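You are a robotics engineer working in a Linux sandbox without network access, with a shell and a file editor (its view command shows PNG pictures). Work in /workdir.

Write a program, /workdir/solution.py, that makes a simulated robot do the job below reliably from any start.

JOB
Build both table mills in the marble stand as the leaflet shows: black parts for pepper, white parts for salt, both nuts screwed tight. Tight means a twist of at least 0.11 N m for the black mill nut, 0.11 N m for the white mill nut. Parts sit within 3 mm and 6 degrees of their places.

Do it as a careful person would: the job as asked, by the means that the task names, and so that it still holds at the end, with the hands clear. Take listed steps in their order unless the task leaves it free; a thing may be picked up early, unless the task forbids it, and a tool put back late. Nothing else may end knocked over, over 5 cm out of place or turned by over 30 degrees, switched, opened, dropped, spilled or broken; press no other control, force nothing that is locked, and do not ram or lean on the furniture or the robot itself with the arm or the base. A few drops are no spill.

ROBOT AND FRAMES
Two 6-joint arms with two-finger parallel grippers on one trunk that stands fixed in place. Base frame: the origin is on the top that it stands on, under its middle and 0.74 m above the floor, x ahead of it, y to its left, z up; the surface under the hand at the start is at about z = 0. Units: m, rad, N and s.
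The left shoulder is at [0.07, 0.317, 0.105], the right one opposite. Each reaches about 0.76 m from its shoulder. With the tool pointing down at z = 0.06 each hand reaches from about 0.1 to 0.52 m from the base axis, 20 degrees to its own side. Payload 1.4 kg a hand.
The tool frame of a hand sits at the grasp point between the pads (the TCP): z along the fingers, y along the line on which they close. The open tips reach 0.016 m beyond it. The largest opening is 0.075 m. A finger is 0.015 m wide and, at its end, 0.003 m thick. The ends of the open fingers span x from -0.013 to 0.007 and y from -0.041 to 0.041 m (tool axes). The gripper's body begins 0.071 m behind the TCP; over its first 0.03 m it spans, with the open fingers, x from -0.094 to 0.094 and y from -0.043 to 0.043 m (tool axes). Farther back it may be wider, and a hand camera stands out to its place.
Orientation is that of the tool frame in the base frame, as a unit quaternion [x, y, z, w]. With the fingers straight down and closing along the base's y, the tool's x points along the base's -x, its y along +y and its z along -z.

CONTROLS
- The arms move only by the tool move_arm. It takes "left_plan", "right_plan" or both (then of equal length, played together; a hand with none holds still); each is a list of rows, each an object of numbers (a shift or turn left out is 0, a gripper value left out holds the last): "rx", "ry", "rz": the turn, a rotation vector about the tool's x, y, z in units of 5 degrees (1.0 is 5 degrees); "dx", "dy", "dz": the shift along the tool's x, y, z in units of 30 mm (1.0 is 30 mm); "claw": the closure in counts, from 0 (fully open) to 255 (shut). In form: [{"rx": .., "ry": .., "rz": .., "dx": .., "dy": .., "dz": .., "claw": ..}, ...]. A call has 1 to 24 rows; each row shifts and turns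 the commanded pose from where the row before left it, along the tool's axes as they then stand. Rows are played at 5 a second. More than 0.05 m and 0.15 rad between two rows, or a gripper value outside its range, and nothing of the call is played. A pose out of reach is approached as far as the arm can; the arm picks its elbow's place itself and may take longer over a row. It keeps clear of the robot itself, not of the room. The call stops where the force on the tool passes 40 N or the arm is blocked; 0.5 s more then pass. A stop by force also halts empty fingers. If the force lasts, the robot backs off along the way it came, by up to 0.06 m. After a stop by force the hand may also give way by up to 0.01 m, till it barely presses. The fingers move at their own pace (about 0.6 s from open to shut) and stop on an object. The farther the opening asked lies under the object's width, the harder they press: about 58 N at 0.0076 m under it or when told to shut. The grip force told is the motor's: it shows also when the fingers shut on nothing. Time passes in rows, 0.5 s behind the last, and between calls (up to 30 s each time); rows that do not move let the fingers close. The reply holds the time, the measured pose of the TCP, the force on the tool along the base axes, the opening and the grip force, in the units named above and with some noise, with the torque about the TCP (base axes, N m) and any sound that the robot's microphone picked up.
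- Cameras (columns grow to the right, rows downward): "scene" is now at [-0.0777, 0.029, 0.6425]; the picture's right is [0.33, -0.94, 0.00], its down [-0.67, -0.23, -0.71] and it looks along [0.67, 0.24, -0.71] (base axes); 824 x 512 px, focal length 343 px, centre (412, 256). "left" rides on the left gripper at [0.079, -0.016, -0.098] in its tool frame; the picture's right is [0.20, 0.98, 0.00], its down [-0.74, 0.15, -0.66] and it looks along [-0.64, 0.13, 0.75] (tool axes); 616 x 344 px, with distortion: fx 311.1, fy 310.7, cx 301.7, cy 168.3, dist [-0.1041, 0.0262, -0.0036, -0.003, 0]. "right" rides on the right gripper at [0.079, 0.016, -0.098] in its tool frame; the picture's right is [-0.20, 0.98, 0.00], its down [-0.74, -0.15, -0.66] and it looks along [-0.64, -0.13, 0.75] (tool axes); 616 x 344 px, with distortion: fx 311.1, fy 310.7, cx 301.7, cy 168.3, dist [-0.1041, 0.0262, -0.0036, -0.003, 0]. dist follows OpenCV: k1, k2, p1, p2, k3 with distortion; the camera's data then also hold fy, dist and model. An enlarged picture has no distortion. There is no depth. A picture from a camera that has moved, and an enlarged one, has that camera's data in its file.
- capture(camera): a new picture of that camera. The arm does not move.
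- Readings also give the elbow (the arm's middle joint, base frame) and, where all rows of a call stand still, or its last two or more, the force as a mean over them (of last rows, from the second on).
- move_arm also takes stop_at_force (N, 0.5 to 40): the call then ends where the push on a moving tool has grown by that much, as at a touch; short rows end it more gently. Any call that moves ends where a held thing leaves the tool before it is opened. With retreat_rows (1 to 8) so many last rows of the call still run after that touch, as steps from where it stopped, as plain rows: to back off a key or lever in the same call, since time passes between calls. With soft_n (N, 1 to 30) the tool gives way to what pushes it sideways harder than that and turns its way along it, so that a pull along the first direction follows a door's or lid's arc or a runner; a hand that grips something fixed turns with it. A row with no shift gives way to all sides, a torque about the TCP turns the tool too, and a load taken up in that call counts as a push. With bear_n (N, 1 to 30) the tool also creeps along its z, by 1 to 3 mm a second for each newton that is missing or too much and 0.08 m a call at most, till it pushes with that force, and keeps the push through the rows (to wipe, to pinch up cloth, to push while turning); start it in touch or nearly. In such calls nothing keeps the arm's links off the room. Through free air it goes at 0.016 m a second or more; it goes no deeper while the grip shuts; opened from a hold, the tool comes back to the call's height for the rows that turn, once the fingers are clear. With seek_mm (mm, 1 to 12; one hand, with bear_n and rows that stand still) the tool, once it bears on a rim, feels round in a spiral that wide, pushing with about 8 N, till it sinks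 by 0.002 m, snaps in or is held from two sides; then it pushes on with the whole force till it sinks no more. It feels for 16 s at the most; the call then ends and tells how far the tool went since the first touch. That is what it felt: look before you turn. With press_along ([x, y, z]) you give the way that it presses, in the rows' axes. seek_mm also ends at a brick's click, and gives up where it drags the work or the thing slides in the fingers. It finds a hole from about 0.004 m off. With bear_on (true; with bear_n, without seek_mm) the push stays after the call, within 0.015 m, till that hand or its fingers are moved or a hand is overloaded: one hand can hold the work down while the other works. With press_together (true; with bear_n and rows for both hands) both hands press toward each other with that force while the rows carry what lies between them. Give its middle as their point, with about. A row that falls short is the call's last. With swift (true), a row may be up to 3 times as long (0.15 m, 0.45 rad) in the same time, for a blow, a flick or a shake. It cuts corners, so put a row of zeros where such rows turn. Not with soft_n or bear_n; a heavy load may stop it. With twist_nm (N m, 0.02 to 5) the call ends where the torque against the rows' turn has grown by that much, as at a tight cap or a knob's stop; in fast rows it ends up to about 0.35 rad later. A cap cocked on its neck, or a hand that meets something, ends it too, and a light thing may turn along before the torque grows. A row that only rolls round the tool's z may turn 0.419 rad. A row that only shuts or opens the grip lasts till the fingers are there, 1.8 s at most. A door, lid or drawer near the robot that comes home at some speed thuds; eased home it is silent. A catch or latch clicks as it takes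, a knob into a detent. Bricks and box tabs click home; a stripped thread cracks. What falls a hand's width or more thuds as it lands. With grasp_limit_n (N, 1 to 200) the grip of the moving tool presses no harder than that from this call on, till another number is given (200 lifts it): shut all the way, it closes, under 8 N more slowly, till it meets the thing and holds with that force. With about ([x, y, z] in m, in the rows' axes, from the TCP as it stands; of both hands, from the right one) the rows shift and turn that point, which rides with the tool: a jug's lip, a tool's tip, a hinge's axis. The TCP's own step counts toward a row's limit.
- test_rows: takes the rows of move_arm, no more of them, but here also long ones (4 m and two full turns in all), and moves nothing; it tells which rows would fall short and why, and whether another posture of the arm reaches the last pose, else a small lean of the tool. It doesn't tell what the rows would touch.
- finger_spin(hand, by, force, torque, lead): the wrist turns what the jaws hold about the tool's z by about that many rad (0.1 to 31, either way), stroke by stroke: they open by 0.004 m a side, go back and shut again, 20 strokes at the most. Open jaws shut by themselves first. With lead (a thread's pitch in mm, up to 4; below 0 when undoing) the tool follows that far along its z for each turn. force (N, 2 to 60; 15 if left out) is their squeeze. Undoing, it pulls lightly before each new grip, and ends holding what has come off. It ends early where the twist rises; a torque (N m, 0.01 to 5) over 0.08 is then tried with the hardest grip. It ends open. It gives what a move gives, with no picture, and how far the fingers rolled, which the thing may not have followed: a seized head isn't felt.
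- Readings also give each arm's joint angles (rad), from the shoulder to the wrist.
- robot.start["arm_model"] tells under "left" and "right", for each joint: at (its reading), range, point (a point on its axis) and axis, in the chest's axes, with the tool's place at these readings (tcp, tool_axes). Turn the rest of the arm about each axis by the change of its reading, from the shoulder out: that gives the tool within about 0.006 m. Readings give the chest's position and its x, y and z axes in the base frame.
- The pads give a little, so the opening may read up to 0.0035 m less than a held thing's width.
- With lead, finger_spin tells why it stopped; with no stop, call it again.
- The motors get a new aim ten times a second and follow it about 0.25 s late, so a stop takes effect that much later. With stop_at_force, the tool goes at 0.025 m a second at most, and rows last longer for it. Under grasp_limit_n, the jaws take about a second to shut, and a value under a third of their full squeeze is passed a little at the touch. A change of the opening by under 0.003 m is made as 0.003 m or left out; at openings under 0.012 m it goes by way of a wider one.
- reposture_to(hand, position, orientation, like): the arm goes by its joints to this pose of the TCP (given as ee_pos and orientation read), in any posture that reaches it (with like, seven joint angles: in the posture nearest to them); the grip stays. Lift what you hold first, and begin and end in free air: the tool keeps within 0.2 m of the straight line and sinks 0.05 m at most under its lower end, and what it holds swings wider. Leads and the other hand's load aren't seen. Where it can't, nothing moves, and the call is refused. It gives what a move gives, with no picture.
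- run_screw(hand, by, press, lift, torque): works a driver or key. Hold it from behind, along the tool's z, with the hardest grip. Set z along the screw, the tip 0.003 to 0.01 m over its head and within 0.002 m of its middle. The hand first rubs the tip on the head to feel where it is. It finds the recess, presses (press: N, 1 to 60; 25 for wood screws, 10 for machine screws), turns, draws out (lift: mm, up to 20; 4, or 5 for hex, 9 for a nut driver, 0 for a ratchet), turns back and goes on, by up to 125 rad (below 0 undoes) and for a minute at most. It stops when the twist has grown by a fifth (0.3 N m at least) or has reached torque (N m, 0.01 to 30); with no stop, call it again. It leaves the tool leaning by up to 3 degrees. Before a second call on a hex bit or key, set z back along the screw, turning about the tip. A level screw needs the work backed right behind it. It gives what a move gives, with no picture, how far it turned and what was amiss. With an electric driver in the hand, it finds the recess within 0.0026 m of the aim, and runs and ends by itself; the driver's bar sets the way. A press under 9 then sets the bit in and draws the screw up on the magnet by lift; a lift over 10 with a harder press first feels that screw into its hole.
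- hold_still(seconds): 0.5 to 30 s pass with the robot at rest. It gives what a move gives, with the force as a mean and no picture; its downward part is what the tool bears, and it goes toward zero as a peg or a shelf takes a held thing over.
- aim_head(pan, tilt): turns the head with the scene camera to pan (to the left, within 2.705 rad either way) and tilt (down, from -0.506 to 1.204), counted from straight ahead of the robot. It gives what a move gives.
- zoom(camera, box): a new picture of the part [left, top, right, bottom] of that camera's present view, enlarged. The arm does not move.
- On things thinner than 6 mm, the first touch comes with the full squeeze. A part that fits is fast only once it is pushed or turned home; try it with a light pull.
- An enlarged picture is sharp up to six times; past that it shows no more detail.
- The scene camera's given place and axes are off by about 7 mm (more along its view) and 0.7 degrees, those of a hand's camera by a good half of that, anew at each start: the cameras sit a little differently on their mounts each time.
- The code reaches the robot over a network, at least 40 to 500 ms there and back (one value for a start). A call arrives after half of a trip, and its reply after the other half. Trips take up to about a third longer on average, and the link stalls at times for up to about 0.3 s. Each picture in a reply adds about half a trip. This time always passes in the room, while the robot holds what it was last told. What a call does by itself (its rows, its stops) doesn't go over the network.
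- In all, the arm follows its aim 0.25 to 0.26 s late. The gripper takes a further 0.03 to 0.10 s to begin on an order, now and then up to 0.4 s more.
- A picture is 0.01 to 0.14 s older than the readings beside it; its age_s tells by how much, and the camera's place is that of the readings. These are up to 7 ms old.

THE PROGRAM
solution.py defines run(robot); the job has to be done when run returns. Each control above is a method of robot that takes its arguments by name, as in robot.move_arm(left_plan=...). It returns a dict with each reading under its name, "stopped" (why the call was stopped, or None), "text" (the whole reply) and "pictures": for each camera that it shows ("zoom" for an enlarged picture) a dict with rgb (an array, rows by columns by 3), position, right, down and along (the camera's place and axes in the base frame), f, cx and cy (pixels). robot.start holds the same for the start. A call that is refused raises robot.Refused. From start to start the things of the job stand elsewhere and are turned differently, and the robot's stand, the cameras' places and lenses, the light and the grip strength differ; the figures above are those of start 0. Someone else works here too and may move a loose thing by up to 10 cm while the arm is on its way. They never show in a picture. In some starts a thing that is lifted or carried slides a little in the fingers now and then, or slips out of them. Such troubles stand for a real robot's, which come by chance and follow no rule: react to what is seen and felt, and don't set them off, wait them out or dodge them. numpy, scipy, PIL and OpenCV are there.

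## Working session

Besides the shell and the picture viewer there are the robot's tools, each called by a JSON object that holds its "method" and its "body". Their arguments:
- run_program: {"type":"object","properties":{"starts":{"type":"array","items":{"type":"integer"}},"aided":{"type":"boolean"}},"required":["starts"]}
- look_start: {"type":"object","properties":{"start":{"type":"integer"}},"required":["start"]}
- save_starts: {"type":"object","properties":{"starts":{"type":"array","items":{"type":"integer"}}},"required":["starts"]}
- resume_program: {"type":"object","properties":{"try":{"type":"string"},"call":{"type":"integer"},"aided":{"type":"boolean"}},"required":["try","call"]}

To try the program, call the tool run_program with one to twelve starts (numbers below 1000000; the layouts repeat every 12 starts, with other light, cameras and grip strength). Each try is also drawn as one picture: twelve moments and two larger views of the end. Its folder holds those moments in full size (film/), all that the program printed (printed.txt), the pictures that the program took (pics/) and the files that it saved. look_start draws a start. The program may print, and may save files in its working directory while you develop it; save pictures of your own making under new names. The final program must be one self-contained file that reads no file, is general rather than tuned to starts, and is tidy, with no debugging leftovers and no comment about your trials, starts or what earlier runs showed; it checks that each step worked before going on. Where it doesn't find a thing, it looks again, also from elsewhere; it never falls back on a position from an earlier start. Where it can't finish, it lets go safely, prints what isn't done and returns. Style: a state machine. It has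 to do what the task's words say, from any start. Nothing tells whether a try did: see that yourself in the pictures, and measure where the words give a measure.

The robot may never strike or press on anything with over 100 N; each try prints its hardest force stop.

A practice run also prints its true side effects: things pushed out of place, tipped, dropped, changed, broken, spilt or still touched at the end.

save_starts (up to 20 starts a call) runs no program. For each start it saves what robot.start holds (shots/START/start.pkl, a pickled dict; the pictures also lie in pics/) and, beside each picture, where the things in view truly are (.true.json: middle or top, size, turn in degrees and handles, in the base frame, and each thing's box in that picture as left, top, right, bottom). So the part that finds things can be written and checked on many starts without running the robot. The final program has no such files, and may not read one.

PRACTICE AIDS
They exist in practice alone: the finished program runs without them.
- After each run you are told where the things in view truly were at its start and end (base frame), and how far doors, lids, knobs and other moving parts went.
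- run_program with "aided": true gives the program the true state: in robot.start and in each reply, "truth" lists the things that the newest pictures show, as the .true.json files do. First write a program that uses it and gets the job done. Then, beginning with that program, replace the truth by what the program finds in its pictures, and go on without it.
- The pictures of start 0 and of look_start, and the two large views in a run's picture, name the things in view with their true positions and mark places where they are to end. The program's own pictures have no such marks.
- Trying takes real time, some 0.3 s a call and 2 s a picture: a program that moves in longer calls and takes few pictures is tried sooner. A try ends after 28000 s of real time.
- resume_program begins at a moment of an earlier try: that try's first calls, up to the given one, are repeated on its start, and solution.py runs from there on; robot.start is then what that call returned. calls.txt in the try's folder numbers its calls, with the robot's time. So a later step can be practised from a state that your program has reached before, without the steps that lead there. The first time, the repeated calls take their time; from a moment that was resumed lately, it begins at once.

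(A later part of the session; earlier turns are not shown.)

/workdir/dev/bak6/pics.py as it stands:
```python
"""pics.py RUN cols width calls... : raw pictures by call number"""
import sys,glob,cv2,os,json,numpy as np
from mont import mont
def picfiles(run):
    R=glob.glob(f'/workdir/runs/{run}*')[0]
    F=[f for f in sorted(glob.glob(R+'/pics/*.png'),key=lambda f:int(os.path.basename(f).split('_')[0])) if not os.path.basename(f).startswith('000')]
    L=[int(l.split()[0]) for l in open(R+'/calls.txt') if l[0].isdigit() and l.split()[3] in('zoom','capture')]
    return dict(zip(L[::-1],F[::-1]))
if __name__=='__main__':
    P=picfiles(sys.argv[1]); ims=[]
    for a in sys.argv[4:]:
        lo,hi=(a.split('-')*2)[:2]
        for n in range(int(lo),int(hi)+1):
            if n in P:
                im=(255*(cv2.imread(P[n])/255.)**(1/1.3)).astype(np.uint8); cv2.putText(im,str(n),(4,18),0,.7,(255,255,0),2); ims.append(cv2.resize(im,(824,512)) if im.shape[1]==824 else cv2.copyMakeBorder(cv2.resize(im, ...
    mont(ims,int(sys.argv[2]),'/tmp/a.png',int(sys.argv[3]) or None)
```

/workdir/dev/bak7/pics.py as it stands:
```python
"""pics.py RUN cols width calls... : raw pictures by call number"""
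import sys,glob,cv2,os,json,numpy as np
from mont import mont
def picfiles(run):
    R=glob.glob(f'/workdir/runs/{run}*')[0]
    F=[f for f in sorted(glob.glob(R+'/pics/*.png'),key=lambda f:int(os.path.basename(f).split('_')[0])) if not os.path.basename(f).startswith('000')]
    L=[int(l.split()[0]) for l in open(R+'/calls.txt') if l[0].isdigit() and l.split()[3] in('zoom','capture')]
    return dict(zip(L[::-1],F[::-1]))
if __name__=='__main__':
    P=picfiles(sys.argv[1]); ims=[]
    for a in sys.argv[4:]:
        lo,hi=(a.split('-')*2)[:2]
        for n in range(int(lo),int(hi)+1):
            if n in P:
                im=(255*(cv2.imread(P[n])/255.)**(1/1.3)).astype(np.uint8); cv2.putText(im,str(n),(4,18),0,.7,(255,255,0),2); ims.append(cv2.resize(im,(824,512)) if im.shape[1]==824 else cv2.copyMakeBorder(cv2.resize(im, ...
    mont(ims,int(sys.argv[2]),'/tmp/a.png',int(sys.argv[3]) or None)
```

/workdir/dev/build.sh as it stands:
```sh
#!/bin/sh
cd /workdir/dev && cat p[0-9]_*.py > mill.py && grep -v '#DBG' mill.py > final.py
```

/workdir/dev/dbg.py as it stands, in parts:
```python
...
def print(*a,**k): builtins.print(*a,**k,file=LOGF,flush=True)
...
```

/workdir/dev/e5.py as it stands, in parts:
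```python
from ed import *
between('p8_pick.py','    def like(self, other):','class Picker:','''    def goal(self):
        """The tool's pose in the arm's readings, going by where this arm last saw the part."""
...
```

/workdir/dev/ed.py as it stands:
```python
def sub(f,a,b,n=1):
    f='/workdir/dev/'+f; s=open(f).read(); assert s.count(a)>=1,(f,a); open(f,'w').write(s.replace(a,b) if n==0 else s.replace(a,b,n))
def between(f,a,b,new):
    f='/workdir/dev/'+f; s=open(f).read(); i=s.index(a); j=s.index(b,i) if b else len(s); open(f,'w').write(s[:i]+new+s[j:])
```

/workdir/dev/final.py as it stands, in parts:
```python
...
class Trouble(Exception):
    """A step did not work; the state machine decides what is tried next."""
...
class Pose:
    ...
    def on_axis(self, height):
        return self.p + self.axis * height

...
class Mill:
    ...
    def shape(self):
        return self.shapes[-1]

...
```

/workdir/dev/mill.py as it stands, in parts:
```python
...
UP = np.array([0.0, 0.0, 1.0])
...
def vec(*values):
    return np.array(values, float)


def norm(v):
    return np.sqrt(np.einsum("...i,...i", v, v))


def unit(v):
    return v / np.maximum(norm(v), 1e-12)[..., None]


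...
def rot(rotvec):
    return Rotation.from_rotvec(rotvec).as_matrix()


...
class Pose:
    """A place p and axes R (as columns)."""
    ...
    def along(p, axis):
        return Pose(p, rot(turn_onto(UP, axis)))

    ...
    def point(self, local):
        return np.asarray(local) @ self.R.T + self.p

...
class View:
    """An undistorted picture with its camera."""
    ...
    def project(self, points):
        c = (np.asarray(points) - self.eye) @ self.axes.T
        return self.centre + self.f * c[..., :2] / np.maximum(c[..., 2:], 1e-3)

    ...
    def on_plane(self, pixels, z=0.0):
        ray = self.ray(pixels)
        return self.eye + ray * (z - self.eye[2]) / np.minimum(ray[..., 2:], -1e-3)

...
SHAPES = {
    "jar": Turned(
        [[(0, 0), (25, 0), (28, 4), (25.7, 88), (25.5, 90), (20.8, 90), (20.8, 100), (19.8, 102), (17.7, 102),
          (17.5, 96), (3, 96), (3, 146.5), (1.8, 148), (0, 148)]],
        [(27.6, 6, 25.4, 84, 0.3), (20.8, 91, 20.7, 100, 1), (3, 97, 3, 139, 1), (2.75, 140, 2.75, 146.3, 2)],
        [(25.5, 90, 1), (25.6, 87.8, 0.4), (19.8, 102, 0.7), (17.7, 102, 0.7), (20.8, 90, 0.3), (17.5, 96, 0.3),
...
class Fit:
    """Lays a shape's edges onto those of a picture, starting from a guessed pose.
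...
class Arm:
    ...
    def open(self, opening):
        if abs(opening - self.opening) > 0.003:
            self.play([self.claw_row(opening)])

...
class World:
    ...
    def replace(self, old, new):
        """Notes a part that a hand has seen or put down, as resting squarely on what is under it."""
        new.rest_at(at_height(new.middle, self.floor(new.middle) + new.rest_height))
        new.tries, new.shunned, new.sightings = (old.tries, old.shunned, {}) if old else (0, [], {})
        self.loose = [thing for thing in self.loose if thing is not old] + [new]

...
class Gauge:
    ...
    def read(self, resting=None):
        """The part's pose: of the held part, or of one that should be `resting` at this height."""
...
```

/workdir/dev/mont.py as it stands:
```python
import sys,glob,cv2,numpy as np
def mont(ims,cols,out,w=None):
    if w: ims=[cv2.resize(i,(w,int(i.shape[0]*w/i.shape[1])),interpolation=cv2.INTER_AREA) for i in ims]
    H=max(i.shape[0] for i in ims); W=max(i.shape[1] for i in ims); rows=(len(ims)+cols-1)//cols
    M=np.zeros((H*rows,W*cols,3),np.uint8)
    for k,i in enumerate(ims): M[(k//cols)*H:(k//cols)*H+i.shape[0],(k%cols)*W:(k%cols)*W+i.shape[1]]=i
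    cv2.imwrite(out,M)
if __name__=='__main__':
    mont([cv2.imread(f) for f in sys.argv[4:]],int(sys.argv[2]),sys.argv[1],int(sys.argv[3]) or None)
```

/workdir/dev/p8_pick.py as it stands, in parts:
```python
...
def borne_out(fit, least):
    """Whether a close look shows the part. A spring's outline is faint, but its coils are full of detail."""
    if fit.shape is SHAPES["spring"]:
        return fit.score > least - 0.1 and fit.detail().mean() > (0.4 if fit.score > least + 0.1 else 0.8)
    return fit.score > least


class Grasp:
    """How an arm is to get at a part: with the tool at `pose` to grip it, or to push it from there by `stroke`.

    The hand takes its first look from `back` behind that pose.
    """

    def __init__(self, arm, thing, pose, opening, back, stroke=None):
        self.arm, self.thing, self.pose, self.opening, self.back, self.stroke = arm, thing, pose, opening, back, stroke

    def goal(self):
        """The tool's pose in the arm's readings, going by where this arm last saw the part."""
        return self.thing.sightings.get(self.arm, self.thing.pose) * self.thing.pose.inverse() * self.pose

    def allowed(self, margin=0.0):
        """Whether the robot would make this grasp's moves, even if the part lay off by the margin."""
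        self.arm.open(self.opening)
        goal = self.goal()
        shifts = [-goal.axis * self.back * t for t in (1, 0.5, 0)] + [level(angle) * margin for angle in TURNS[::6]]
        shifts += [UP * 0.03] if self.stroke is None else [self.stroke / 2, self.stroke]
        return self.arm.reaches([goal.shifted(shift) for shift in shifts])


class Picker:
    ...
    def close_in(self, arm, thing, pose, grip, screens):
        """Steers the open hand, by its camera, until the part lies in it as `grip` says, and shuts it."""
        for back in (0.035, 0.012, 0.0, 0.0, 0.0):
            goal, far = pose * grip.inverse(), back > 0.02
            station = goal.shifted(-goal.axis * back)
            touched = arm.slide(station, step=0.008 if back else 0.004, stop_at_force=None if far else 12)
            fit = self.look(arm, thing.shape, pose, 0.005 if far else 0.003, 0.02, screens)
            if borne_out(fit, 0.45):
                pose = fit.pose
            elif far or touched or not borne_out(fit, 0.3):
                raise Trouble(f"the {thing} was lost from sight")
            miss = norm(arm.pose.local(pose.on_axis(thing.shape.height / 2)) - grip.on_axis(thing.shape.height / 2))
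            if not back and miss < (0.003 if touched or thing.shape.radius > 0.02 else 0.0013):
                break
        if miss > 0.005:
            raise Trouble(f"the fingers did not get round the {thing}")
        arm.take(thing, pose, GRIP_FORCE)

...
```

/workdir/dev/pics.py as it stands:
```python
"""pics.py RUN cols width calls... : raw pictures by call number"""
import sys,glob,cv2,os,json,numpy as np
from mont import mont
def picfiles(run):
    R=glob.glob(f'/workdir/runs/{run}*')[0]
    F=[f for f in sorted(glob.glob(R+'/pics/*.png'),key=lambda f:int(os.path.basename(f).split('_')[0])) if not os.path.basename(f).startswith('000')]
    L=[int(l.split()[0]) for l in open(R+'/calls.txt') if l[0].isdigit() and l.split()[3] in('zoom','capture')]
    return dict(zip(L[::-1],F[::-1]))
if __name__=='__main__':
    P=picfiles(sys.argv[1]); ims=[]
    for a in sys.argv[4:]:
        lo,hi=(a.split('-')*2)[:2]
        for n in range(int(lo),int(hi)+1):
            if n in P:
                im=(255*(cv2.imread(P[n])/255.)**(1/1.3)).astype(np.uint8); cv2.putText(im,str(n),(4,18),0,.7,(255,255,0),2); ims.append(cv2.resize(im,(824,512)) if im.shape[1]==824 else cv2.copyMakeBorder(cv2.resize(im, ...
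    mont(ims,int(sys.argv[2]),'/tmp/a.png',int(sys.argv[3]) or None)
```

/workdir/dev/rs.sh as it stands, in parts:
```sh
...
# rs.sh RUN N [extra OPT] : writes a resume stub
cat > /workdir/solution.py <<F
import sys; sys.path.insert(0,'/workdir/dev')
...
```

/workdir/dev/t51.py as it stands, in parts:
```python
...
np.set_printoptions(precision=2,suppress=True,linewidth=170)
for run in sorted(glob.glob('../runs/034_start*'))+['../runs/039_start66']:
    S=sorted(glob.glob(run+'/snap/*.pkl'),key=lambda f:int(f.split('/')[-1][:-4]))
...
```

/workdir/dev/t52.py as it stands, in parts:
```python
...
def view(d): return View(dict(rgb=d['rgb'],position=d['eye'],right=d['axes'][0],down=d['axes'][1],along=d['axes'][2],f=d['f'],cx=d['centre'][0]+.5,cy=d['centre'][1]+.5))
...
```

```bash
cd /workdir/dev; grep -h "recog .* spring" ../runs/0[234]*/log.txt | wc -l; grep "recog .* spring" ../runs/0[234]*/log.txt | sed 's/..\/runs\///; s/\/log.txt: *recog//; s/spring//g; s/pale [0-9.]* //' | cut -c1-130 | awk '{print}' | tail -100; for r in ../runs/0[234]*; do n=$(ls $r/ov/*.pkl 2>/dev/null | wc -l); [ $n -gt 0 ] && printf "%s:%s " $(basename $r) $n; done
```

```text
107
029_start0 389 +1.0:0.87/0.87 +1.0:0.87/0.86 +0.0:0.68/0.66 -0.1:0.45/0.40 det 1.71 off [-4.3 -3.2 -7. ]
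031_start27 270 +1.0:0.77/0.76 +1.0:0.75/0.73 -0.0:0.63/0.60 +0.0:0.48/0.44 det 2.14 off [-0.5 -2.3 -1.7]
031_start27 312 +1.0:0.74/0.72 +1.0:0.71/0.69 -0.1:0.66/0.64 -0.0:0.50/0.46 det 1.95 off [ 0.6 -2.3 -3.8]
031_start27 365 +1.0:0.83/0.82 +1.0:0.81/0.81 +0.0:0.69/0.67 +0.0:0.46/0.42 det 2.25 off [-1.  -3.3 -3.6]
031_start28 368 +1.0:0.73/0.71 +1.0:0.73/0.71 -0.1:0.69/0.67 -0.0:0.52/0.48 det 1.93 off [-5.7  0.9 -9.2]
031_start28 413 +1.0:0.76/0.75 +1.0:0.76/0.75 +0.0:0.61/0.58 +0.0:0.49/0.45 det 1.48 off [  1.7 -11.4  -5.2]
031_start28 469 +1.0:0.75/0.73 +1.0:0.75/0.73 -0.0:0.62/0.59 -0.1:0.51/0.48 det 1.98 off [ -2.8  -0.7 -13.4]
031_start29 181 +1.0:0.71/0.69 +1.0:0.69/0.67 -0.1:0.62/0.60 -0.0:0.50/0.47 det 2.21 off [-0.8 -7.7  4.9]
031_start29 226 +1.0:0.72/0.70 +1.0:0.72/0.71 -0.0:0.54/0.51 +0.0:0.51/0.48 det 2.31 off [ 4.7 -8.   1.2]
031_start29 278 +0.1:0.74/0.73 +0.1:0.73/0.72 +1.0:0.53/0.49 -0.0:0.56/0.53 det 2.38 off [-1.6 -6.4  9.4]
031_start29 322 +1.0:0.73/0.71 +1.0:0.72/0.71 -0.0:0.61/0.58 -0.0:0.43/0.38 det 2.28 off [ -2.3 -10.3   7.2]
031_start31 278 +1.0:0.75/0.73 +1.0:0.67/0.66 +0.0:0.56/0.53 +0.0:0.49/0.45 det 1.92 off [  9.9   6.8 -11.1]
031_start31 325 +1.0:0.63/0.60 +1.0:0.58/0.56 +0.0:0.54/0.51 -0.0:0.51/0.47 det 2.02 off [ 8.7 11.  -6.1]
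031_start31 378 +1.0:0.72/0.71 +1.0:0.71/0.70 -0.0:0.63/0.60 -0.0:0.51/0.48 det 1.89 off [ -8.    3.5 -10. ]
034_start37 172 +1.0:0.72/0.70 +1.0:0.71/0.69 +0.0:0.52/0.48 -0.0:0.45/0.40 det 1.39 off [ 13.5 -11.7   2.4]
034_start37 208 +1.0:0.76/0.75 +1.0:0.76/0.74 +0.0:0.51/0.47 +0.0:0.44/0.40 det 1.55 off [-8.7  2.7 -5.2]
034_start37 244 +1.0:0.80/0.79 +1.0:0.79/0.78 +0.0:0.53/0.49 -0.0:0.42/0.37 det 1.77 off [-6.5 -7.9 -4.1]
034_start37 322 +1.0:0.72/0.70 +1.0:0.71/0.69 +0.0:0.60/0.57 -0.0:0.42/0.36 det 1.22 off [  7.8 -13.2  -2.9]
034_start40 211 +1.0:0.69/0.68 -0.0:0.64/0.62 +1.0:0.63/0.60 -0.0:0.54/0.50 det 2.25 off [-6.7  0.1 -9.7]
034_start40 275 +1.0:0.85/0.84 +1.0:0.85/0.84 +0.0:0.65/0.63 +0.1:0.57/0.54 det 2.02 off [ -0.  -11.8  -4.3]
034_start40 308 +1.0:0.74/0.73 +1.0:0.74/0.72 -0.0:0.53/0.50 +0.0:0.47/0.42 det 1.94 off [ -1.6 -10.4  -5.3]
034_start41 165 +1.0:0.71/0.70 +1.0:0.70/0.68 -0.0:0.72/0.70 -0.0:0.50/0.46 det 1.83 off [-0.1 -9.9  2.6]
034_start41 227 +1.0:0.72/0.70 +1.0:0.69/0.67 -0.0:0.61/0.59 -0.0:0.39/0.34 det 1.61 off [-1.4 -3.6  6. ]
034_start42 206 +1.0:0.77/0.76 +1.0:0.74/0.73 -0.0:0.67/0.65 -0.0:0.49/0.46 det 2.17 off [-1.9 -1.8 -2.8]
034_start42 302 +1.0:0.76/0.75 +1.0:0.76/0.75 -0.0:0.56/0.53 +0.0:0.46/0.42 det 2.24 off [ 3.1 -1.3 -4.2]
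034_start43 222 +1.0:0.79/0.78 +1.0:0.65/0.63 -0.0:0.62/0.59 +0.0:0.54/0.51 det 2.1 off [ 7.8 11.3 -6.1]
034_start43 276 +1.0:0.83/0.82 +1.0:0.76/0.75 -0.0:0.75/0.73 +0.0:0.47/0.42 det 2.1 off [-9.3  4.  -9.3]
034_start44 148 +1.0:0.76/0.75 +1.0:0.75/0.74 -0.0:0.54/0.50 -0.0:0.51/0.46 det 1.93 off [-3.5 -2.7 -2.4]
034_start44 231 +0.0:0.77/0.76 -0.0:0.69/0.67 -0.0:0.57/0.54 +1.0:0.45/0.40 det 1.79 off [0.4 5.7 1.9]
034_start44 285 +1.0:0.77/0.76 +1.0:0.74/0.73 -0.0:0.60/0.57 +0.0:0.46/0.41 det 2.06 off [-2.7 -0.5 -0.8]
034_start45 144 +1.0:0.76/0.75 +1.0:0.70/0.68 +0.0:0.67/0.65 +0.0:0.45/0.41 det 2.32 off [ 6.3  4.  -0.5]
034_start45 192 +1.0:0.78/0.77 +1.0:0.78/0.77 -0.0:0.64/0.62 +0.0:0.50/0.47 det 2.23 off [-6.1 -7.1 -4.4]
034_start46 140 +1.0:0.68/0.66 +1.0:0.60/0.57 -0.0:0.52/0.48 -0.0:0.49/0.45 det 1.55 off [-5.9  2.5 -1.6]
034_start46 187 +1.0:0.67/0.65 +1.0:0.66/0.64 -0.0:0.54/0.51 +0.1:0.47/0.43 det 1.74 off [-3.1 -3.7 -4.6]
036_start39 167 +1.0:0.77/0.76 +1.0:0.70/0.68 -0.1:0.67/0.65 -0.0:0.49/0.45 det 2.2 off [-0.3 -1.6 -1.3]
036_start39 597 +1.0:0.79/0.78 +1.0:0.79/0.78 +0.0:0.53/0.50 -0.1:0.58/0.55 det 2.33 off [-2.5  3.9 -2.9]
036_start39 649 +0.1:0.82/0.82 -0.0:0.61/0.59 +1.0:0.46/0.41 +0.1:0.55/0.52 det 2.02 off [-11.6  11.8  21.3]
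036_start39 698 +1.0:0.76/0.75 +1.0:0.74/0.73 +0.0:0.58/0.56 +0.0:0.51/0.48 det 2.25 off [-2.6  1.9  0.6]
036_start47 211 +1.0:0.72/0.70 +1.0:0.66/0.64 -0.0:0.59/0.57 +0.0:0.46/0.42 det 1.39 off [-5.6  1.2 -5.1]
036_start47 273 +1.0:0.74/0.73 +1.0:0.74/0.73 +0.0:0.68/0.66 -0.0:0.51/0.47 det 1.36 off [-4.5 -1.3 -6.2]
036_start47 345 +1.0:0.82/0.72 -0.0:0.84/0.80 +0.0:0.62/0.49 +0.0:0.62/0.49 det 0.5 off [ 1.8  3.  38.9]
036_start47 352 -0.0:0.44/0.37 +0.0:0.52/0.47 -0.0:0.36/0.28 +0.1:0.48/0.41 det 0.9 off [ 35.1 -13.7  28.7]
036_start47 407 +0.0:0.69/0.68 +1.0:0.47/0.43 +1.0:0.46/0.42 -0.0:0.43/0.38 det 1.38 off [-1.8  0.3 -7. ]
036_start47 414 +0.0:0.61/0.58 +0.0:0.59/0.56 +1.0:0.59/0.56 -0.0:0.44/0.39 det 1.42 off [ 6.8  3.9 -9. ]
036_start47 480 -0.0:0.62/0.60 -0.0:0.62/0.59 +1.0:0.58/0.56 +0.0:0.43/0.39 det 1.44 off [ 4.9  3.1 -7.5]
036_start47 545 +0.0:0.67/0.65 +0.1:0.56/0.53 +1.0:0.44/0.39 +0.0:0.47/0.43 det 1.23 off [ 2.5  1.1 -4.5]
036_start47 606 -0.1:0.57/0.54 -0.0:0.57/0.54 +1.0:0.43/0.39 -0.0:0.41/0.36 det 1.43 off [ 6.6  8.3 -1.8]
036_start47 616 -0.0:0.74/0.73 +0.0:0.65/0.62 +1.0:0.56/0.53 +0.0:0.48/0.43 det 1.54 off [ 5.8  4.9 -4.2]
036_start47 679 -0.0:0.62/0.59 +0.1:0.56/0.53 +1.0:0.52/0.49 -0.0:0.40/0.35 det 1.46 off [ 1.3  6.3 -8.8]
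036_start47 742 -0.0:0.63/0.60 -0.1:0.61/0.58 +1.0:0.38/0.32 -0.0:0.43/0.38 det 1.2 off [-5.6 -0.9  0.1]
036_start47 807 +1.0:0.72/0.71 +1.0:0.72/0.70 -0.0:0.61/0.59 -0.0:0.53/0.50 det 1.74 off [ 1.8  1.4 -1.8]
036_start48 320 +1.0:0.83/0.82 +1.0:0.77/0.76 -0.0:0.57/0.55 +0.0:0.42/0.37 det 1.61 off [-5.6 -3.6 -6.6]
036_start48 366 +1.0:0.75/0.74 +1.0:0.75/0.73 +0.0:0.51/0.47 +0.0:0.46/0.41 det 1.8 off [-4.4 -5.  -1.5]
036_start50 243 +1.0:0.71/0.69 +1.0:0.67/0.65 -0.0:0.68/0.66 -0.1:0.50/0.46 det 2.17 off [ 0.  -9.2  5.1]
036_start50 323 +0.0:0.87/0.87 +0.0:0.77/0.77 +1.0:0.55/0.51 -0.1:0.53/0.50 det 1.9 off [ -3.6 -12.3   7.3]
036_start50 406 +1.0:0.69/0.68 +1.0:0.67/0.65 +0.0:0.56/0.53 +0.0:0.54/0.51 det 2.18 off [  1.7 -13.8   2.6]
036_start50 542 +1.0:0.79/0.77 +1.0:0.78/0.77 +0.0:0.62/0.60 -0.0:0.50/0.46 det 2.24 off [1.7 7.4 6. ]
036_start54 262 +1.0:0.78/0.77 +1.0:0.76/0.75 -0.0:0.67/0.65 -0.0:0.61/0.58 det 1.53 off [-2.6 -3.2 -2.9]
036_start54 317 +1.0:0.72/0.70 +1.0:0.71/0.70 -0.0:0.48/0.44 +0.1:0.45/0.41 det 1.76 off [-1.8 -3.3 -3.4]
036_start56 169 +1.0:0.67/0.65 +1.0:0.66/0.64 -0.0:0.57/0.54 +0.1:0.58/0.54 det 1.77 off [-4.4 -9.1  4.9]
036_start56 243 -0.0:0.67/0.65 -0.0:0.68/0.67 -0.0:0.53/0.50 +1.0:0.44/0.39 det 1.58 off [-1.3  7.6  2.4]
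036_start56 299 +1.0:0.73/0.72 +1.0:0.71/0.70 -0.0:0.60/0.57 +0.0:0.52/0.48 det 2.07 off [-1.4 -3.1 -5. ]
036_start56 356 +0.0:0.79/0.79 +0.0:0.80/0.79 +1.0:0.64/0.61 +0.0:0.45/0.41 det 1.93 off [-1.6  3.2  2.9]
036_start56 400 +1.0:0.70/0.69 +1.0:0.70/0.68 -0.0:0.61/0.59 +0.0:0.51/0.46 det 2.06 off [-3.2  1.1  1.2]
036_start57 340 +1.0:0.76/0.75 +0.0:0.68/0.66 +1.0:0.59/0.56 +0.0:0.44/0.39 det 1.97 off [ 6.5  5.1 -0.8]
036_start57 388 +1.0:0.82/0.81 +1.0:0.82/0.81 -0.0:0.73/0.71 +0.0:0.49/0.45 det 1.99 off [-6.9 -8.8 -4.4]
036_start58 166 +1.0:0.69/0.67 +1.0:0.69/0.67 +0.0:0.59/0.57 +0.0:0.51/0.47 det 1.72 off [-6.9  1.6  0.7]
036_start58 217 +1.0:0.68/0.66 +1.0:0.66/0.64 -0.0:0.59/0.56 +0.0:0.50/0.46 det 1.94 off [-1.3 -0.4 -4.5]
036_start58 311 -0.0:0.70/0.68 +0.0:0.39/0.34 +0.0:0.38/0.32 -0.0:0.47/0.42 det 1.86 off [-0.1  3.7 -2.5]
036_start58 317 -0.0:0.54/0.51 -0.0:0.52/0.48 +1.0:0.45/0.41 -0.0:0.42/0.36 det 1.91 off [ -1.4   4.2 -13. ]
036_start58 366 +0.0:0.57/0.54 -0.0:0.56/0.52 +1.0:0.50/0.46 +0.0:0.36/0.30 det 1.92 off [-2.6  2.7 -8.8]
036_start58 425 +0.1:0.53/0.49 +0.0:0.65/0.62 +1.0:0.53/0.50 +1.0:0.52/0.49 det 1.64 off [ 7.1 -4.  -3.8]
036_start58 432 -0.0:0.86/0.86 -0.0:0.54/0.51 -0.0:0.54/0.51 -0.1:0.58/0.56 det 1.88 off [-7.6 -1.7 -8. ]
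036_start58 486 -0.0:0.61/0.58 -0.1:0.47/0.42 +1.0:0.47/0.43 +1.0:0.47/0.43 det 1.8 off [ 6.8 -3.3 -6.4]
036_start58 492 +0.0:0.78/0.77 +0.0:0.63/0.61 -0.1:0.61/0.58 +1.0:0.53/0.49 det 1.93 off [-2.   1.2  2. ]
036_start58 542 +1.0:0.72/0.70 +1.0:0.70/0.68 -0.0:0.56/0.53 -0.0:0.54/0.50 det 2.0 off [ 2.8 -2.1  1. ]
039_start61 197 +1.0:0.74/0.73 +1.0:0.74/0.73 +0.0:0.51/0.48 -0.0:0.48/0.44 det 2.02 off [ 12.  -12.4   2.8]
039_start61 250 +1.0:0.72/0.71 +1.0:0.71/0.70 +0.0:0.56/0.53 +0.0:0.56/0.53 det 2.36 off [-7.4 -3.5  0.4]
039_start63 164 +1.0:0.68/0.65 +1.0:0.68/0.65 -0.0:0.65/0.63 -0.0:0.56/0.53 det 1.6 off [ 1.3 -3.6 -3.8]
039_start63 208 +1.0:0.72/0.70 +1.0:0.65/0.62 -0.1:0.65/0.63 +0.0:0.54/0.50 det 1.49 off [ 0.1 -3.6 -3.6]
039_start63 260 +1.0:0.84/0.84 +1.0:0.84/0.84 -0.0:0.66/0.64 +0.0:0.46/0.41 det 1.77 off [-3.1 -4.9 -3.1]
039_start64 204 +1.0:0.72/0.71 +1.0:0.72/0.70 +0.0:0.63/0.61 -0.0:0.50/0.46 det 2.2 off [-5.8  1.9 -8.9]
039_start64 255 +1.0:0.72/0.71 +1.0:0.72/0.71 +0.0:0.56/0.53 -0.0:0.60/0.56 det 2.21 off [-3.5 -4.1 -8.8]
039_start64 322 +0.1:0.67/0.65 +0.0:0.66/0.64 +1.0:0.53/0.50 +0.0:0.53/0.50 det 2.21 off [ 1.  -2.   5.7]
039_start64 390 -0.0:0.80/0.79 +0.0:0.62/0.60 +1.0:0.72/0.70 +0.0:0.48/0.44 det 2.25 off [-1.9  4.4  9.7]
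039_start64 435 +1.0:0.72/0.71 +1.0:0.72/0.70 -0.0:0.64/0.62 +0.0:0.45/0.41 det 2.35 off [-6.8  4.6 -6.2]
039_start66 140 +1.0:0.72/0.70 +1.0:0.71/0.70 -0.0:0.50/0.47 -0.0:0.34/0.27 det 1.35 off [-1.8 -3.8 -3.6]
039_start66 193 +1.0:0.75/0.74 +1.0:0.75/0.74 -0.0:0.61/0.58 -0.0:0.57/0.54 det 1.15 off [-3.1 -3.6 -3.2]
039_start66 239 +1.0:0.70/0.68 +1.0:0.70/0.68 -0.1:0.61/0.58 +0.0:0.39/0.34 det 1.25 off [-2.  -1.3 -5.5]
039_start68 277 +0.0:0.64/0.61 +1.0:0.59/0.57 +1.0:0.58/0.55 +0.1:0.54/0.51 det 2.47 off [ 4.4 -6.8 -7.7]
039_start68 283 +1.0:0.72/0.71 +1.0:0.71/0.69 +0.0:0.70/0.68 +0.0:0.50/0.46 det 2.35 off [-1.1  1.6 -0.1]
039_start68 348 -0.0:0.61/0.59 -0.1:0.67/0.65 +1.0:0.47/0.42 -0.0:0.54/0.51 det 2.22 off [-1.3  5.8  2.5]
039_start68 412 +1.0:0.77/0.76 +1.0:0.77/0.75 -0.0:0.57/0.54 -0.1:0.55/0.52 det 2.52 off [-0.6 -1.3 -1.5]
039_start68 465 +0.0:0.58/0.55 +0.0:0.58/0.55 -0.0:0.52/0.47 -0.1:0.41/0.36 det 1.88 off [-3.1 -0.6  1.1]
039_start68 518 -0.0:0.60/0.57 -0.1:0.56/0.53 +0.0:0.53/0.49 +0.0:0.48/0.44 det 2.13 off [ 6.  -0.5 -4.5]
039_start68 578 +1.0:0.82/0.82 +1.0:0.81/0.80 +0.0:0.59/0.57 +0.0:0.52/0.49 det 2.42 off [-2.4 -0.6 -0.1]
039_start69 352 +1.0:0.73/0.72 +1.0:0.67/0.65 +0.0:0.64/0.62 +0.0:0.42/0.38 det 1.49 off [ 4.2  2.  -0.4]
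039_start69 407 +1.0:0.79/0.78 +1.0:0.79/0.78 +0.0:0.66/0.64 +0.0:0.47/0.43 det 1.67 off [-6.4 -9.  -3.5]
039_start71 152 +1.0:0.73/0.72 +1.0:0.72/0.70 +0.0:0.53/0.50 -0.0:0.52/0.48 det 0.98 off [-6.4 -2.9 -4.4]
039_start71 203 +1.0:0.68/0.66 +1.0:0.66/0.64 +0.0:0.53/0.50 -0.0:0.42/0.37 det 1.11 off [-4.1  0.1 -5.7]
025_start10:430 025_start2:226 025_start9:376 026_start9:68 027_start0:40 027_start1:439 027_start2:454 027_start6:416 029_start0:127 030_start12:66 030_start15:90 030_start16:67 030_start17:73 030_start19:103 030_start20:55 031_start27:445 031_start28:237 031_start29:383 031_start31:497 033_start28:70 034_start37:434 034_start39:7 034_start40:424 034_start41:397 034_start42:438 034_start43:441 034_start44:435 034_start45:431 034_start46:372 037_start57:106 040_start66:125 041_start62:125 
```

```bash
cd /workdir/dev; cat > t53.py <<'E'
"""collects close looks at springs: (run, call, stance label, step, view, middle)"""
import sys,glob,pickle,re,json,cv2,numpy as np
from mill import *
from pics import picfiles
MOUNT={'left':(vec(.079,-.016,-.098),np.array([[.2,.98,0],[-.74,.15,-.66],[-.64,.13,.75]])),'right':(vec(.079,.016,-.098),np.array([[-.2,.98,0],[-.74,-.15,-.66],[-.64,-.13,.75]]))}
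def load(f):
    d=json.load(open(f[:-3]+'json')); d['rgb']=cv2.imread(f)[:,:,::-1]; return View(d)
def tool(v,hand):
    p,A=MOUNT[hand]; U,_,W=np.linalg.svd(v.axes.T@A); R=U@W; return Pose(v.eye-R@p,R)
if __name__=='__main__':
    out=[]
    for f in sorted(glob.glob('/workdir/runs/0[34]*/log.txt')):
        run=f.split('/')[-2]
        if 'resume' in open(f.replace('log.txt','solution.py')).read(): continue
        P=picfiles(run); on=False
        for l in open(f):
            s=l.split()
            if 'PICK' in l: hand=s[4]; on=False; spring='spring' in l
            elif s[:1]==['recog'] and spring: on=True; lab=abs(float(s[2][6:10]))>.5; k=0; rc=int(s[1])
            elif s[:1]==['look'] and on:
                loc=np.array(l.split('[')[1].split(']')[0].split(),float)/1000
                if int(s[1]) in P: out.append((run,int(s[1]),lab,k,P[int(s[1])],hand,loc,float(s[2])))
                k+=1
            elif s[:1]!=['stop']: on=False if s[:1]!=['refused'] else on
    pickle.dump(out,open('/tmp/springs.pkl','wb')); print(len(out),sum(o[2] for o in out))
E
python t53.py
cat > t54.py <<'E'
import sys,pickle
from t53 import *
np.set_printoptions(precision=2,suppress=True,linewidth=190)
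S=SHAPES['spring']
def scores(v,mid):
    out=[]
    toward=unit((mid-v.eye)*vec(1,1,0))
    for axis in (UP,toward,rot(UP*.4)@toward,rot(-UP*.4)@toward):
        f=Fit(v,S,Pose.along(mid-axis*.008,axis),.003,vec(.05,.05,.2)).run(3); out.append(f.score)
    return out[0],max(out[1:])
if __name__=='__main__':
    P=picfiles('042_start104')
    for c in (213,216,218,220,222,224):
        v=load(P[c]); T=tool(v,'left'); px={213:(.5,.52),216:(.505,.54),218:(.505,.54),220:(.485,.53),222:(.5,.52),224:(.505,.53)}[c]
        ray=v.ray(v.size*px); best=[]
        mid=v.on_plane(v.size*px,.0065); print(c,norm(mid-v.eye).round(3),np.array(scores(v,mid)))
    D=pickle.load(open('/tmp/springs.pkl','rb')); R={}
    for run,c,lab,k,f,hand,loc,sc in D:
        if k>2: continue
        v=load(f); T=tool(v,hand); a=T.point(loc)
        mid=a+UP*.008 if lab else None
        if mid is None:
            toward=unit(T.R[:,0]*vec(1,1,0)); mid=min((a+toward*.008*s for s in(1,-1)),key=lambda m:norm(v.project(m)-v.size/2))
        s,l=scores(v,mid); R.setdefault((lab,k),[]).append((round(s-l,2),run,c,round(s,2),round(l,2)))
    for key in sorted(R):
        x=sorted(R[key]); d=np.array([a[0] for a in x]); print(key,len(x),np.percentile(d,[0,5,25,50,75,95,100]),x[:3] if key[0] else x[-3:])
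E
time python t54.py
```

```text
376 283
213 0.216 [0.68 0.74]
216 0.163 [0.6  0.67]
218 0.14 [0.45 0.75]
220 0.132 [0.4  0.69]
222 0.132 [0.36 0.68]
224 0.13 [0.36 0.7 ]
(False, 0) 20 [-0.32 -0.29 -0.26 -0.15 -0.1  -0.05 -0.04] [(np.float64(-0.06), '039_start68', 521, np.float64(0.38), np.float64(0.44)), (np.float64(-0.05), '036_start58', 320, np.float64(0.46), np.float64(0.51)), (np.float64(-0.04), '036_start47', 682, np.float64(0.51), np.float64(0.55))]
(False, 1) 20 [-0.37 -0.32 -0.24 -0.15 -0.08 -0.07 -0.01] [(np.float64(-0.07), '036_start47', 419, np.float64(0.48), np.float64(0.54)), (np.float64(-0.07), '039_start68', 523, np.float64(0.38), np.float64(0.45)), (np.float64(-0.01), '036_start50', 328, np.float64(0.59), np.float64(0.6))]
(False, 2) 20 [-0.39 -0.33 -0.23 -0.2  -0.12 -0.07 -0.04] [(np.float64(-0.08), '036_start58', 324, np.float64(0.49), np.float64(0.57)), (np.float64(-0.07), '036_start47', 686, np.float64(0.45), np.float64(0.53)), (np.float64(-0.04), '036_start47', 421, np.float64(0.48), np.float64(0.53))]
(True, 0) 70 [-0.07 -0.01  0.06  0.09  0.13  0.2   0.26] [(np.float64(-0.07), '036_start56', 403, np.float64(0.61), np.float64(0.68)), (np.float64(-0.04), '036_start50', 246, np.float64(0.63), np.float64(0.66)), (np.float64(-0.02), '039_start61', 200, np.float64(0.59), np.float64(0.61))]
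(True, 1) 69 [-0.02  0.03  0.08  0.12  0.15  0.23  0.24] [(np.float64(-0.02), '034_start40', 216, np.float64(0.63), np.float64(0.65)), (np.float64(-0.0), '034_start44', 290, np.float64(0.66), np.float64(0.67)), (np.float64(0.01), '034_start43', 227, np.float64(0.59), np.float64(0.58))]
(True, 2) 69 [-0.06  0.    0.08  0.11  0.16  0.23  0.27] [(np.float64(-0.06), '034_start40', 315, np.float64(0.55), np.float64(0.61)), (np.float64(-0.03), '034_start44', 292, np.float64(0.64), np.float64(0.67)), (np.float64(-0.02), '036_start48', 373, np.float64(0.52), np.float64(0.55))]
real	1m37.967s
user	1m35.457s
sys	0m1.590s
```

```bash
cd /workdir/dev; python - <<'E'
import pickle,numpy as np
D=pickle.load(open('/tmp/springs.pkl','rb'))
for lab in (True,False):
  for k in range(5):
    x=sorted((d[7],d[0],d[1]) for d in D if d[2]==lab and d[3]==k)
    if x: print(lab,k,len(x),np.percentile([a[0] for a in x],[0,5,25,50,100]).round(2),x[:4])
E
grep -h "grip .* w 0.0\(0\|1[0-3]\)" ../runs/03[469]*/log.txt | awk '{print $NF}' | sort | uniq -c | tr '\n' ' '
```

```text
True 0 70 [0.17 0.61 0.67 0.71 0.81] [(0.17, '034_start40', 278), (0.59, '039_start61', 200), (0.6, '034_start37', 175), (0.61, '031_start31', 381)]
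True 1 69 [0.5  0.57 0.66 0.69 0.77] [(0.5, '034_start37', 213), (0.54, '036_start48', 371), (0.55, '034_start37', 177), (0.56, '039_start61', 202)]
True 2 69 [0.44 0.6  0.64 0.69 0.76] [(0.44, '034_start37', 215), (0.52, '036_start50', 250), (0.59, '039_start61', 204), (0.6, '031_start31', 285)]
True 3 50 [0.5  0.63 0.66 0.69 0.78] [(0.5, '036_start50', 252), (0.63, '031_start27', 321), (0.63, '031_start31', 287), (0.63, '036_start47', 220)]
True 4 25 [0.47 0.63 0.65 0.68 0.76] [(0.47, '036_start50', 254), (0.63, '036_start47', 222), (0.63, '039_start63', 219), (0.64, '036_start47', 284)]
False 0 20 [0.51 0.53 0.61 0.7  0.85] [(0.51, '036_start58', 320), (0.53, '039_start68', 521), (0.56, '036_start47', 682), (0.6, '036_start58', 369)]
False 1 20 [0.5  0.52 0.56 0.65 0.82] [(0.5, '039_start68', 523), (0.52, '036_start47', 684), (0.53, '039_start68', 470), (0.54, '036_start47', 419)]
False 2 20 [0.48 0.52 0.6  0.67 0.81] [(0.48, '039_start68', 472), (0.52, '039_start68', 525), (0.54, '039_start64', 329), (0.56, '036_start58', 324)]
False 3 19 [0.44 0.5  0.62 0.67 0.82] [(0.44, '039_start68', 474), (0.51, '039_start68', 527), (0.55, '039_start64', 331), (0.57, '036_start58', 326)]
False 4 14 [0.44 0.49 0.61 0.66 0.75] [(0.44, '039_start68', 476), (0.52, '039_start68', 529), (0.57, '036_start58', 328), (0.6, '036_start47', 690)]
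      2 0.53       4 0.55       1 0.56       2 0.57       2 0.58       1 0.59       4 0.6       9 0.61       6 0.62       4 0.63       5 0.64       9 0.65      13 0.66      12 0.67      10 0.68       7 0.69       4 0.7       8 0.71       7 0.72       3 0.74       4 0.75       1 0.76       2 0.77       2 0.78       1 0.79       1 0.8 
```

```bash
cd /workdir/dev; cat > /tmp/e.py <<'E'
from ed import *
sub('p8_pick.py','''class Grasp:
''','''def lies_after_all(fit):
    """Whether a close look shows a spring lying with one end toward the camera; from afar it seems to stand."""
    middle = fit.pose.on_axis(fit.shape.height / 2)
    axis = unit((middle - fit.view.eye) * vec(1, 1, 0))
    lying = Pose.along(middle - axis * fit.shape.height / 2, axis)
    return Fit(fit.view, fit.shape, lying, 0.003, vec(0.05, 0.05, 0.3), fit.screens).run().score > fit.score + 0.12


class Grasp:
''')
sub('p8_pick.py','''            if borne_out(fit, 0.45):
                pose = fit.pose
''','''            if thing.kind == "spring" and thing.upright and lies_after_all(fit):
                raise Trouble(f"the {thing} does not stand as it seemed to")
            if borne_out(fit, 0.45):
                pose = fit.pose
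''')
E
PYTHONPATH=. python /tmp/e.py; sh build.sh; cat > t55.py <<'E'
import sys,pickle
from t53 import *
S=SHAPES['spring']
P=picfiles('042_start104')
def test(v,mid,axis=UP):
    f=Fit(v,S,Pose.along(mid-axis*.008,axis),.003,.02).run(); return round(f.score,2),lies_after_all(f)
for c in (216,218,220,222,224):
    v=load(P[c]); px={213:(.5,.52),216:(.505,.54),218:(.505,.54),220:(.485,.53),222:(.5,.52),224:(.505,.53)}[c]
    print(c,test(v,v.on_plane(v.size*px,.0065)))
n=0
for run,c,lab,k,f,hand,loc,sc in pickle.load(open('/tmp/springs.pkl','rb')):
    if lab:
        v=load(f); r=test(v,tool(v,hand).point(loc)+UP*.008); n+=1
        if r[1]: print(run,c,k,sc,r)
print(n)
E
python t55.py; cat t44.py; sed -n 1,93p p3_arm.py
```

```text
216 (np.float64(0.51), np.False_)
218 (np.float64(0.44), np.True_)
220 (np.float64(0.39), np.True_)
222 (np.float64(0.37), np.True_)
224 (np.float64(0.36), np.True_)
283
import pickle,numpy as np,mill,time,sys
from mill import *
np.set_printoptions(precision=3,suppress=True,linewidth=170)
for f,kind in (('034_start45/snap/856','nut'),('034_start45/snap/863','nut'),('034_start45/snap/872','nut')):
    j=pickle.load(open(f'/workdir/runs/{f}.pkl','rb')); w=j.world
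    t=[t for t in w.loose if t.kind==kind][-1]; print(f,t,t.middle,{a.name:p.p-t.pose.p for a,p in t.sightings.items()})
    for arm in j.crew.arms:
      for holds in holds_on(t):
        for cr in (False,True):
            G=j.picker.grasps(arm,t,w.mills[1],holds,cr)
            out=[]
            for c,g in G[:4]:
                goal=g.goal(); P=np.array([goal.p-goal.axis*g.back*s for s in(1,.5,0)]+[goal.p+UP*.03])
                q,sl=arm.chain.solve(P,np.broadcast_to(goal.R,(4,3,3))); pl=Planner(arm,World.KEEP_OUT,g.opening,None)
                out.append((round(float(c),2),round(float(np.arcsin(-g.pose.R[2,0])),2),round(float(np.arcsin(g.pose.R[2,1])),2),'sl',round(float(sl.min()),2),'ko',round(float(pl.room(q)[0].min()*1000))))
            print('  ',arm.name,cr,len(G),out)


# ---------------------------------------------------------------------------------- the robot

TIPS = vec(-0.002, 0.0, 0.016)      # the point between the fingertips, in the tool's frame
WIDEST = 0.075


def pointing(yaw, lean, side=0.0):
    """Tool axes that point down, lean by `lean` toward the bearing `yaw` and by `side` to its left; also for arrays."""
    yaw, lean, side = np.broadcast_arrays(yaw, lean, side)
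    turns = Rotation.from_euler("yxz", np.c_[-lean.ravel(), side.ravel(), yaw.ravel()]).as_matrix()
    return (turns * vec(-1, 1, -1)).reshape(yaw.shape + (3, 3))


def tips_at(point, R):
    return Pose(point - R @ TIPS, R)


class Chain:
    """An arm's kinematics, for arrays of postures: azimuth, shoulder, elbow, pitch, yaw and roll."""

    UPPER, FORE, FORE_BEND, WRIST = 0.264, 0.2522, 0.2402, 0.074
    TOOL = vec(0.044, 0.0, 0.1663)
    LOW = vec(-2.5, -1.536, 0.25, -1.536, -1.536, -2.06)
    HIGH = vec(2.5, 2.06, 3.054, 1.536, 1.536, 2.06)

    def __init__(self, side, shift=0.0):
        self.side, self.base = side, vec(0.06, 0.3 * side, 0.0) + shift

    def links(self, q):
        """The tool's place and axes, the joints' places and the direction of the yaw joint."""
        q = np.moveaxis(np.asarray(q), -1, 0)[..., None]
        ahead = np.cos(q[0]) * vec(1, 0, 0) + np.sin(q[0]) * vec(0, 1, 0)

        def tilted(angle):
            return ahead * np.sin(angle) + UP * np.cos(angle)

        shoulder = self.base + 0.02 * ahead + 0.105 * UP
        elbow = shoulder + self.UPPER * tilted(q[1])
        knuckle = elbow + self.FORE * tilted(q[1] + q[2] - self.FORE_BEND)
        link, pin = tilted(q[1] + q[2] + q[3]), tilted(q[1] + q[2] + q[3] - np.pi / 2)
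        wrist = knuckle + self.WRIST * link
        z = link * np.cos(q[4]) + np.cross(UP, ahead) * np.sin(q[4])
        x = -pin * np.cos(q[5]) - np.cross(z, pin) * np.sin(q[5])
        R = np.stack([x, np.cross(z, x), z], axis=-1)
        return wrist + R @ self.TOOL, R, (shoulder, elbow, knuckle, wrist), pin

    def outreach(self, q):
        """How far the wrist is ahead of the arm's upright axis; near that axis the arm swings wildly."""
        wrist = self.links(q)[2][-1] - self.base
        return wrist[..., 0] * np.cos(q[..., 0]) + wrist[..., 1] * np.sin(q[..., 0])

    def solve(self, p, R):
        """The postures for these tool poses, and how far (rad) each lies inside the arm's limits."""
        wrist = p - R @ self.TOOL - self.base
        azimuth, out = bearing(wrist), norm(wrist[..., :2])
        ahead = unit(wrist * vec(1, 1, 0))
        x, z = R[..., 0], R[..., 2]
        tilt = np.arctan2(np.sum(z * ahead, axis=-1), z[..., 2]) % (2 * np.pi)
        yaw = np.arcsin(np.clip(np.sum(z * np.cross(UP, ahead), axis=-1), -1, 1))
        pin = UP * np.sin(tilt)[..., None] - ahead * np.cos(tilt)[..., None]
        roll = np.arctan2(-np.sum(x * np.cross(z, pin), axis=-1), -np.sum(x * pin, axis=-1))
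        u, v = out - 0.02 - self.WRIST * np.sin(tilt), wrist[..., 2] - 0.105 - self.WRIST * np.cos(tilt)
        cosine = (u * u + v * v - self.UPPER ** 2 - self.FORE ** 2) / (2 * self.UPPER * self.FORE)
        bend = np.arccos(np.clip(cosine, -1, 1))
        shoulder = np.arctan2(u, v) - np.arctan2(self.FORE * np.sin(bend), self.UPPER + self.FORE * np.cos(bend))
        elbow = bend + self.FORE_BEND
        q = np.stack([azimuth, shoulder, elbow, tilt - shoulder - elbow, yaw, roll], axis=-1)
        return q, np.minimum(np.minimum(q - self.LOW, self.HIGH - q).min(axis=-1), 4 * (out - 0.05))

    def hand_balls(self, opening):
        """Balls (x, y, z, radius) in the tool's frame that fill the hand; the first 16 are the fingers' ends."""
        finger = [(0, 2, 12, 5), (2, 4, 1, 7), (-12, 3, 0, 8), (0, 7, -15, 10), (-18, 6, -15, 10), (-33, 4, -17, 8),
                  (-4, 13, -35, 15), (-28, 11, -35, 14), (-52, 8, -38, 12), (-4, 15, -55, 17), (-30, 14, -55, 17),
                  (-56, 10, -55, 16), (-81, 6, -57, 14)]
        balls = [(x, side * (opening / MM / 2 + y), z, r) for x, y, z, r in finger for side in (-1, 1)]
        balls += [(x, y, -72, 18) for x in (-80, -55, -30, -4) for y in (-30, 0, 30)]
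        balls += [(-44, 0, z, 31) for z in (-100, -130, -160)]
        balls += [(28, 0, -90, 15), (55, -8 * self.side, -95, 15), (86, -18 * self.side, -106, 22)]
        return np.array(balls) * MM

    def balls(self, q, carried):
        """Centres and radii of balls that fill the arm: those `carried` in the tool's frame, then the links'."""
        p, R, (shoulder, elbow, knuckle, wrist), pin = self.links(q)
        links = [(wrist + 0.04 * pin, 0.037), (wrist + 0.072 * pin, 0.037), (knuckle, 0.048), (elbow, 0.055)]
        links += [(elbow + (knuckle - elbow) * t, 0.048) for t in (0.25, 0.5, 0.75)]
        links += [(shoulder + (elbow - shoulder) * t, 0.042) for t in (0.75, 0.5, 0.25)] + [(shoulder, 0.055)]
        centres = np.concatenate([p[..., None, :] + carried[:, :3] @ np.swapaxes(R, -1, -2),
                                  np.stack([centre for centre, _ in links], axis=-2)], axis=-2)
        return centres, np.r_[carried[:, 3], [radius for _, radius in links]]
```

```bash
cd /workdir/runs/042_start107; awk '$2>370 && $2<900 {printf "%s%s ", $1, substr($4,1,1)}' calls.txt | sed 's/\([0-9]*z \)\([0-9]*z \)\{3,\}/\1.. /g; s/\([0-9]*t \)\([0-9]*t \)\{3,\}/\1.. /g' | fold -w 200; echo; grep -c test_rows calls.txt
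```

```text
314z 315m 316m 317z 318m 319t 320m 321z 322z 323t 324m 325z 326m 327z 328m 329z 330m 331z 332m 333m 334z 335t 336m 337m 338z .. 344m 345z 346z 347z 348m 349z 350z 351z 352m 353z 354z 355z 356m 357z 35
8z 359z 360m 361z 362z 363z 364m 365m 366z 367z 368m 369m 370z 371m 372z .. 391m 392z .. 407m 408m 409z .. 418m 419z .. 427m 428m 429z 430m 431t 432m 433z 434z 435t 436m 437z 438m 439z 440m 441z 442m 
443m 444z 445t 446m 447m 448m 449z .. 483m 484z .. 503m 504z 505m 506t .. 512m 513t .. 528m 529z 530z 531t 532m 533z .. 551t 552t 553z .. 583m 584z .. 597m 598z .. 615m 616m 617z 618m 619t .. 625m 626
t .. 637m 638z 639z 640t 641m 642z .. 692m 693z .. 712m 713z 714m 715t .. 721m 722t 723m 724z 725z 726t 727m 728z .. 746m 747t .. 755m 756t .. 764z .. 794m 795m 796m 797z 798z 
298
```

```bash
cd /workdir/dev; python pics.py 042_start107 3 500 433 444 449 504 529 530 617 638 639 713 724 725
```

```text
(no output)
```

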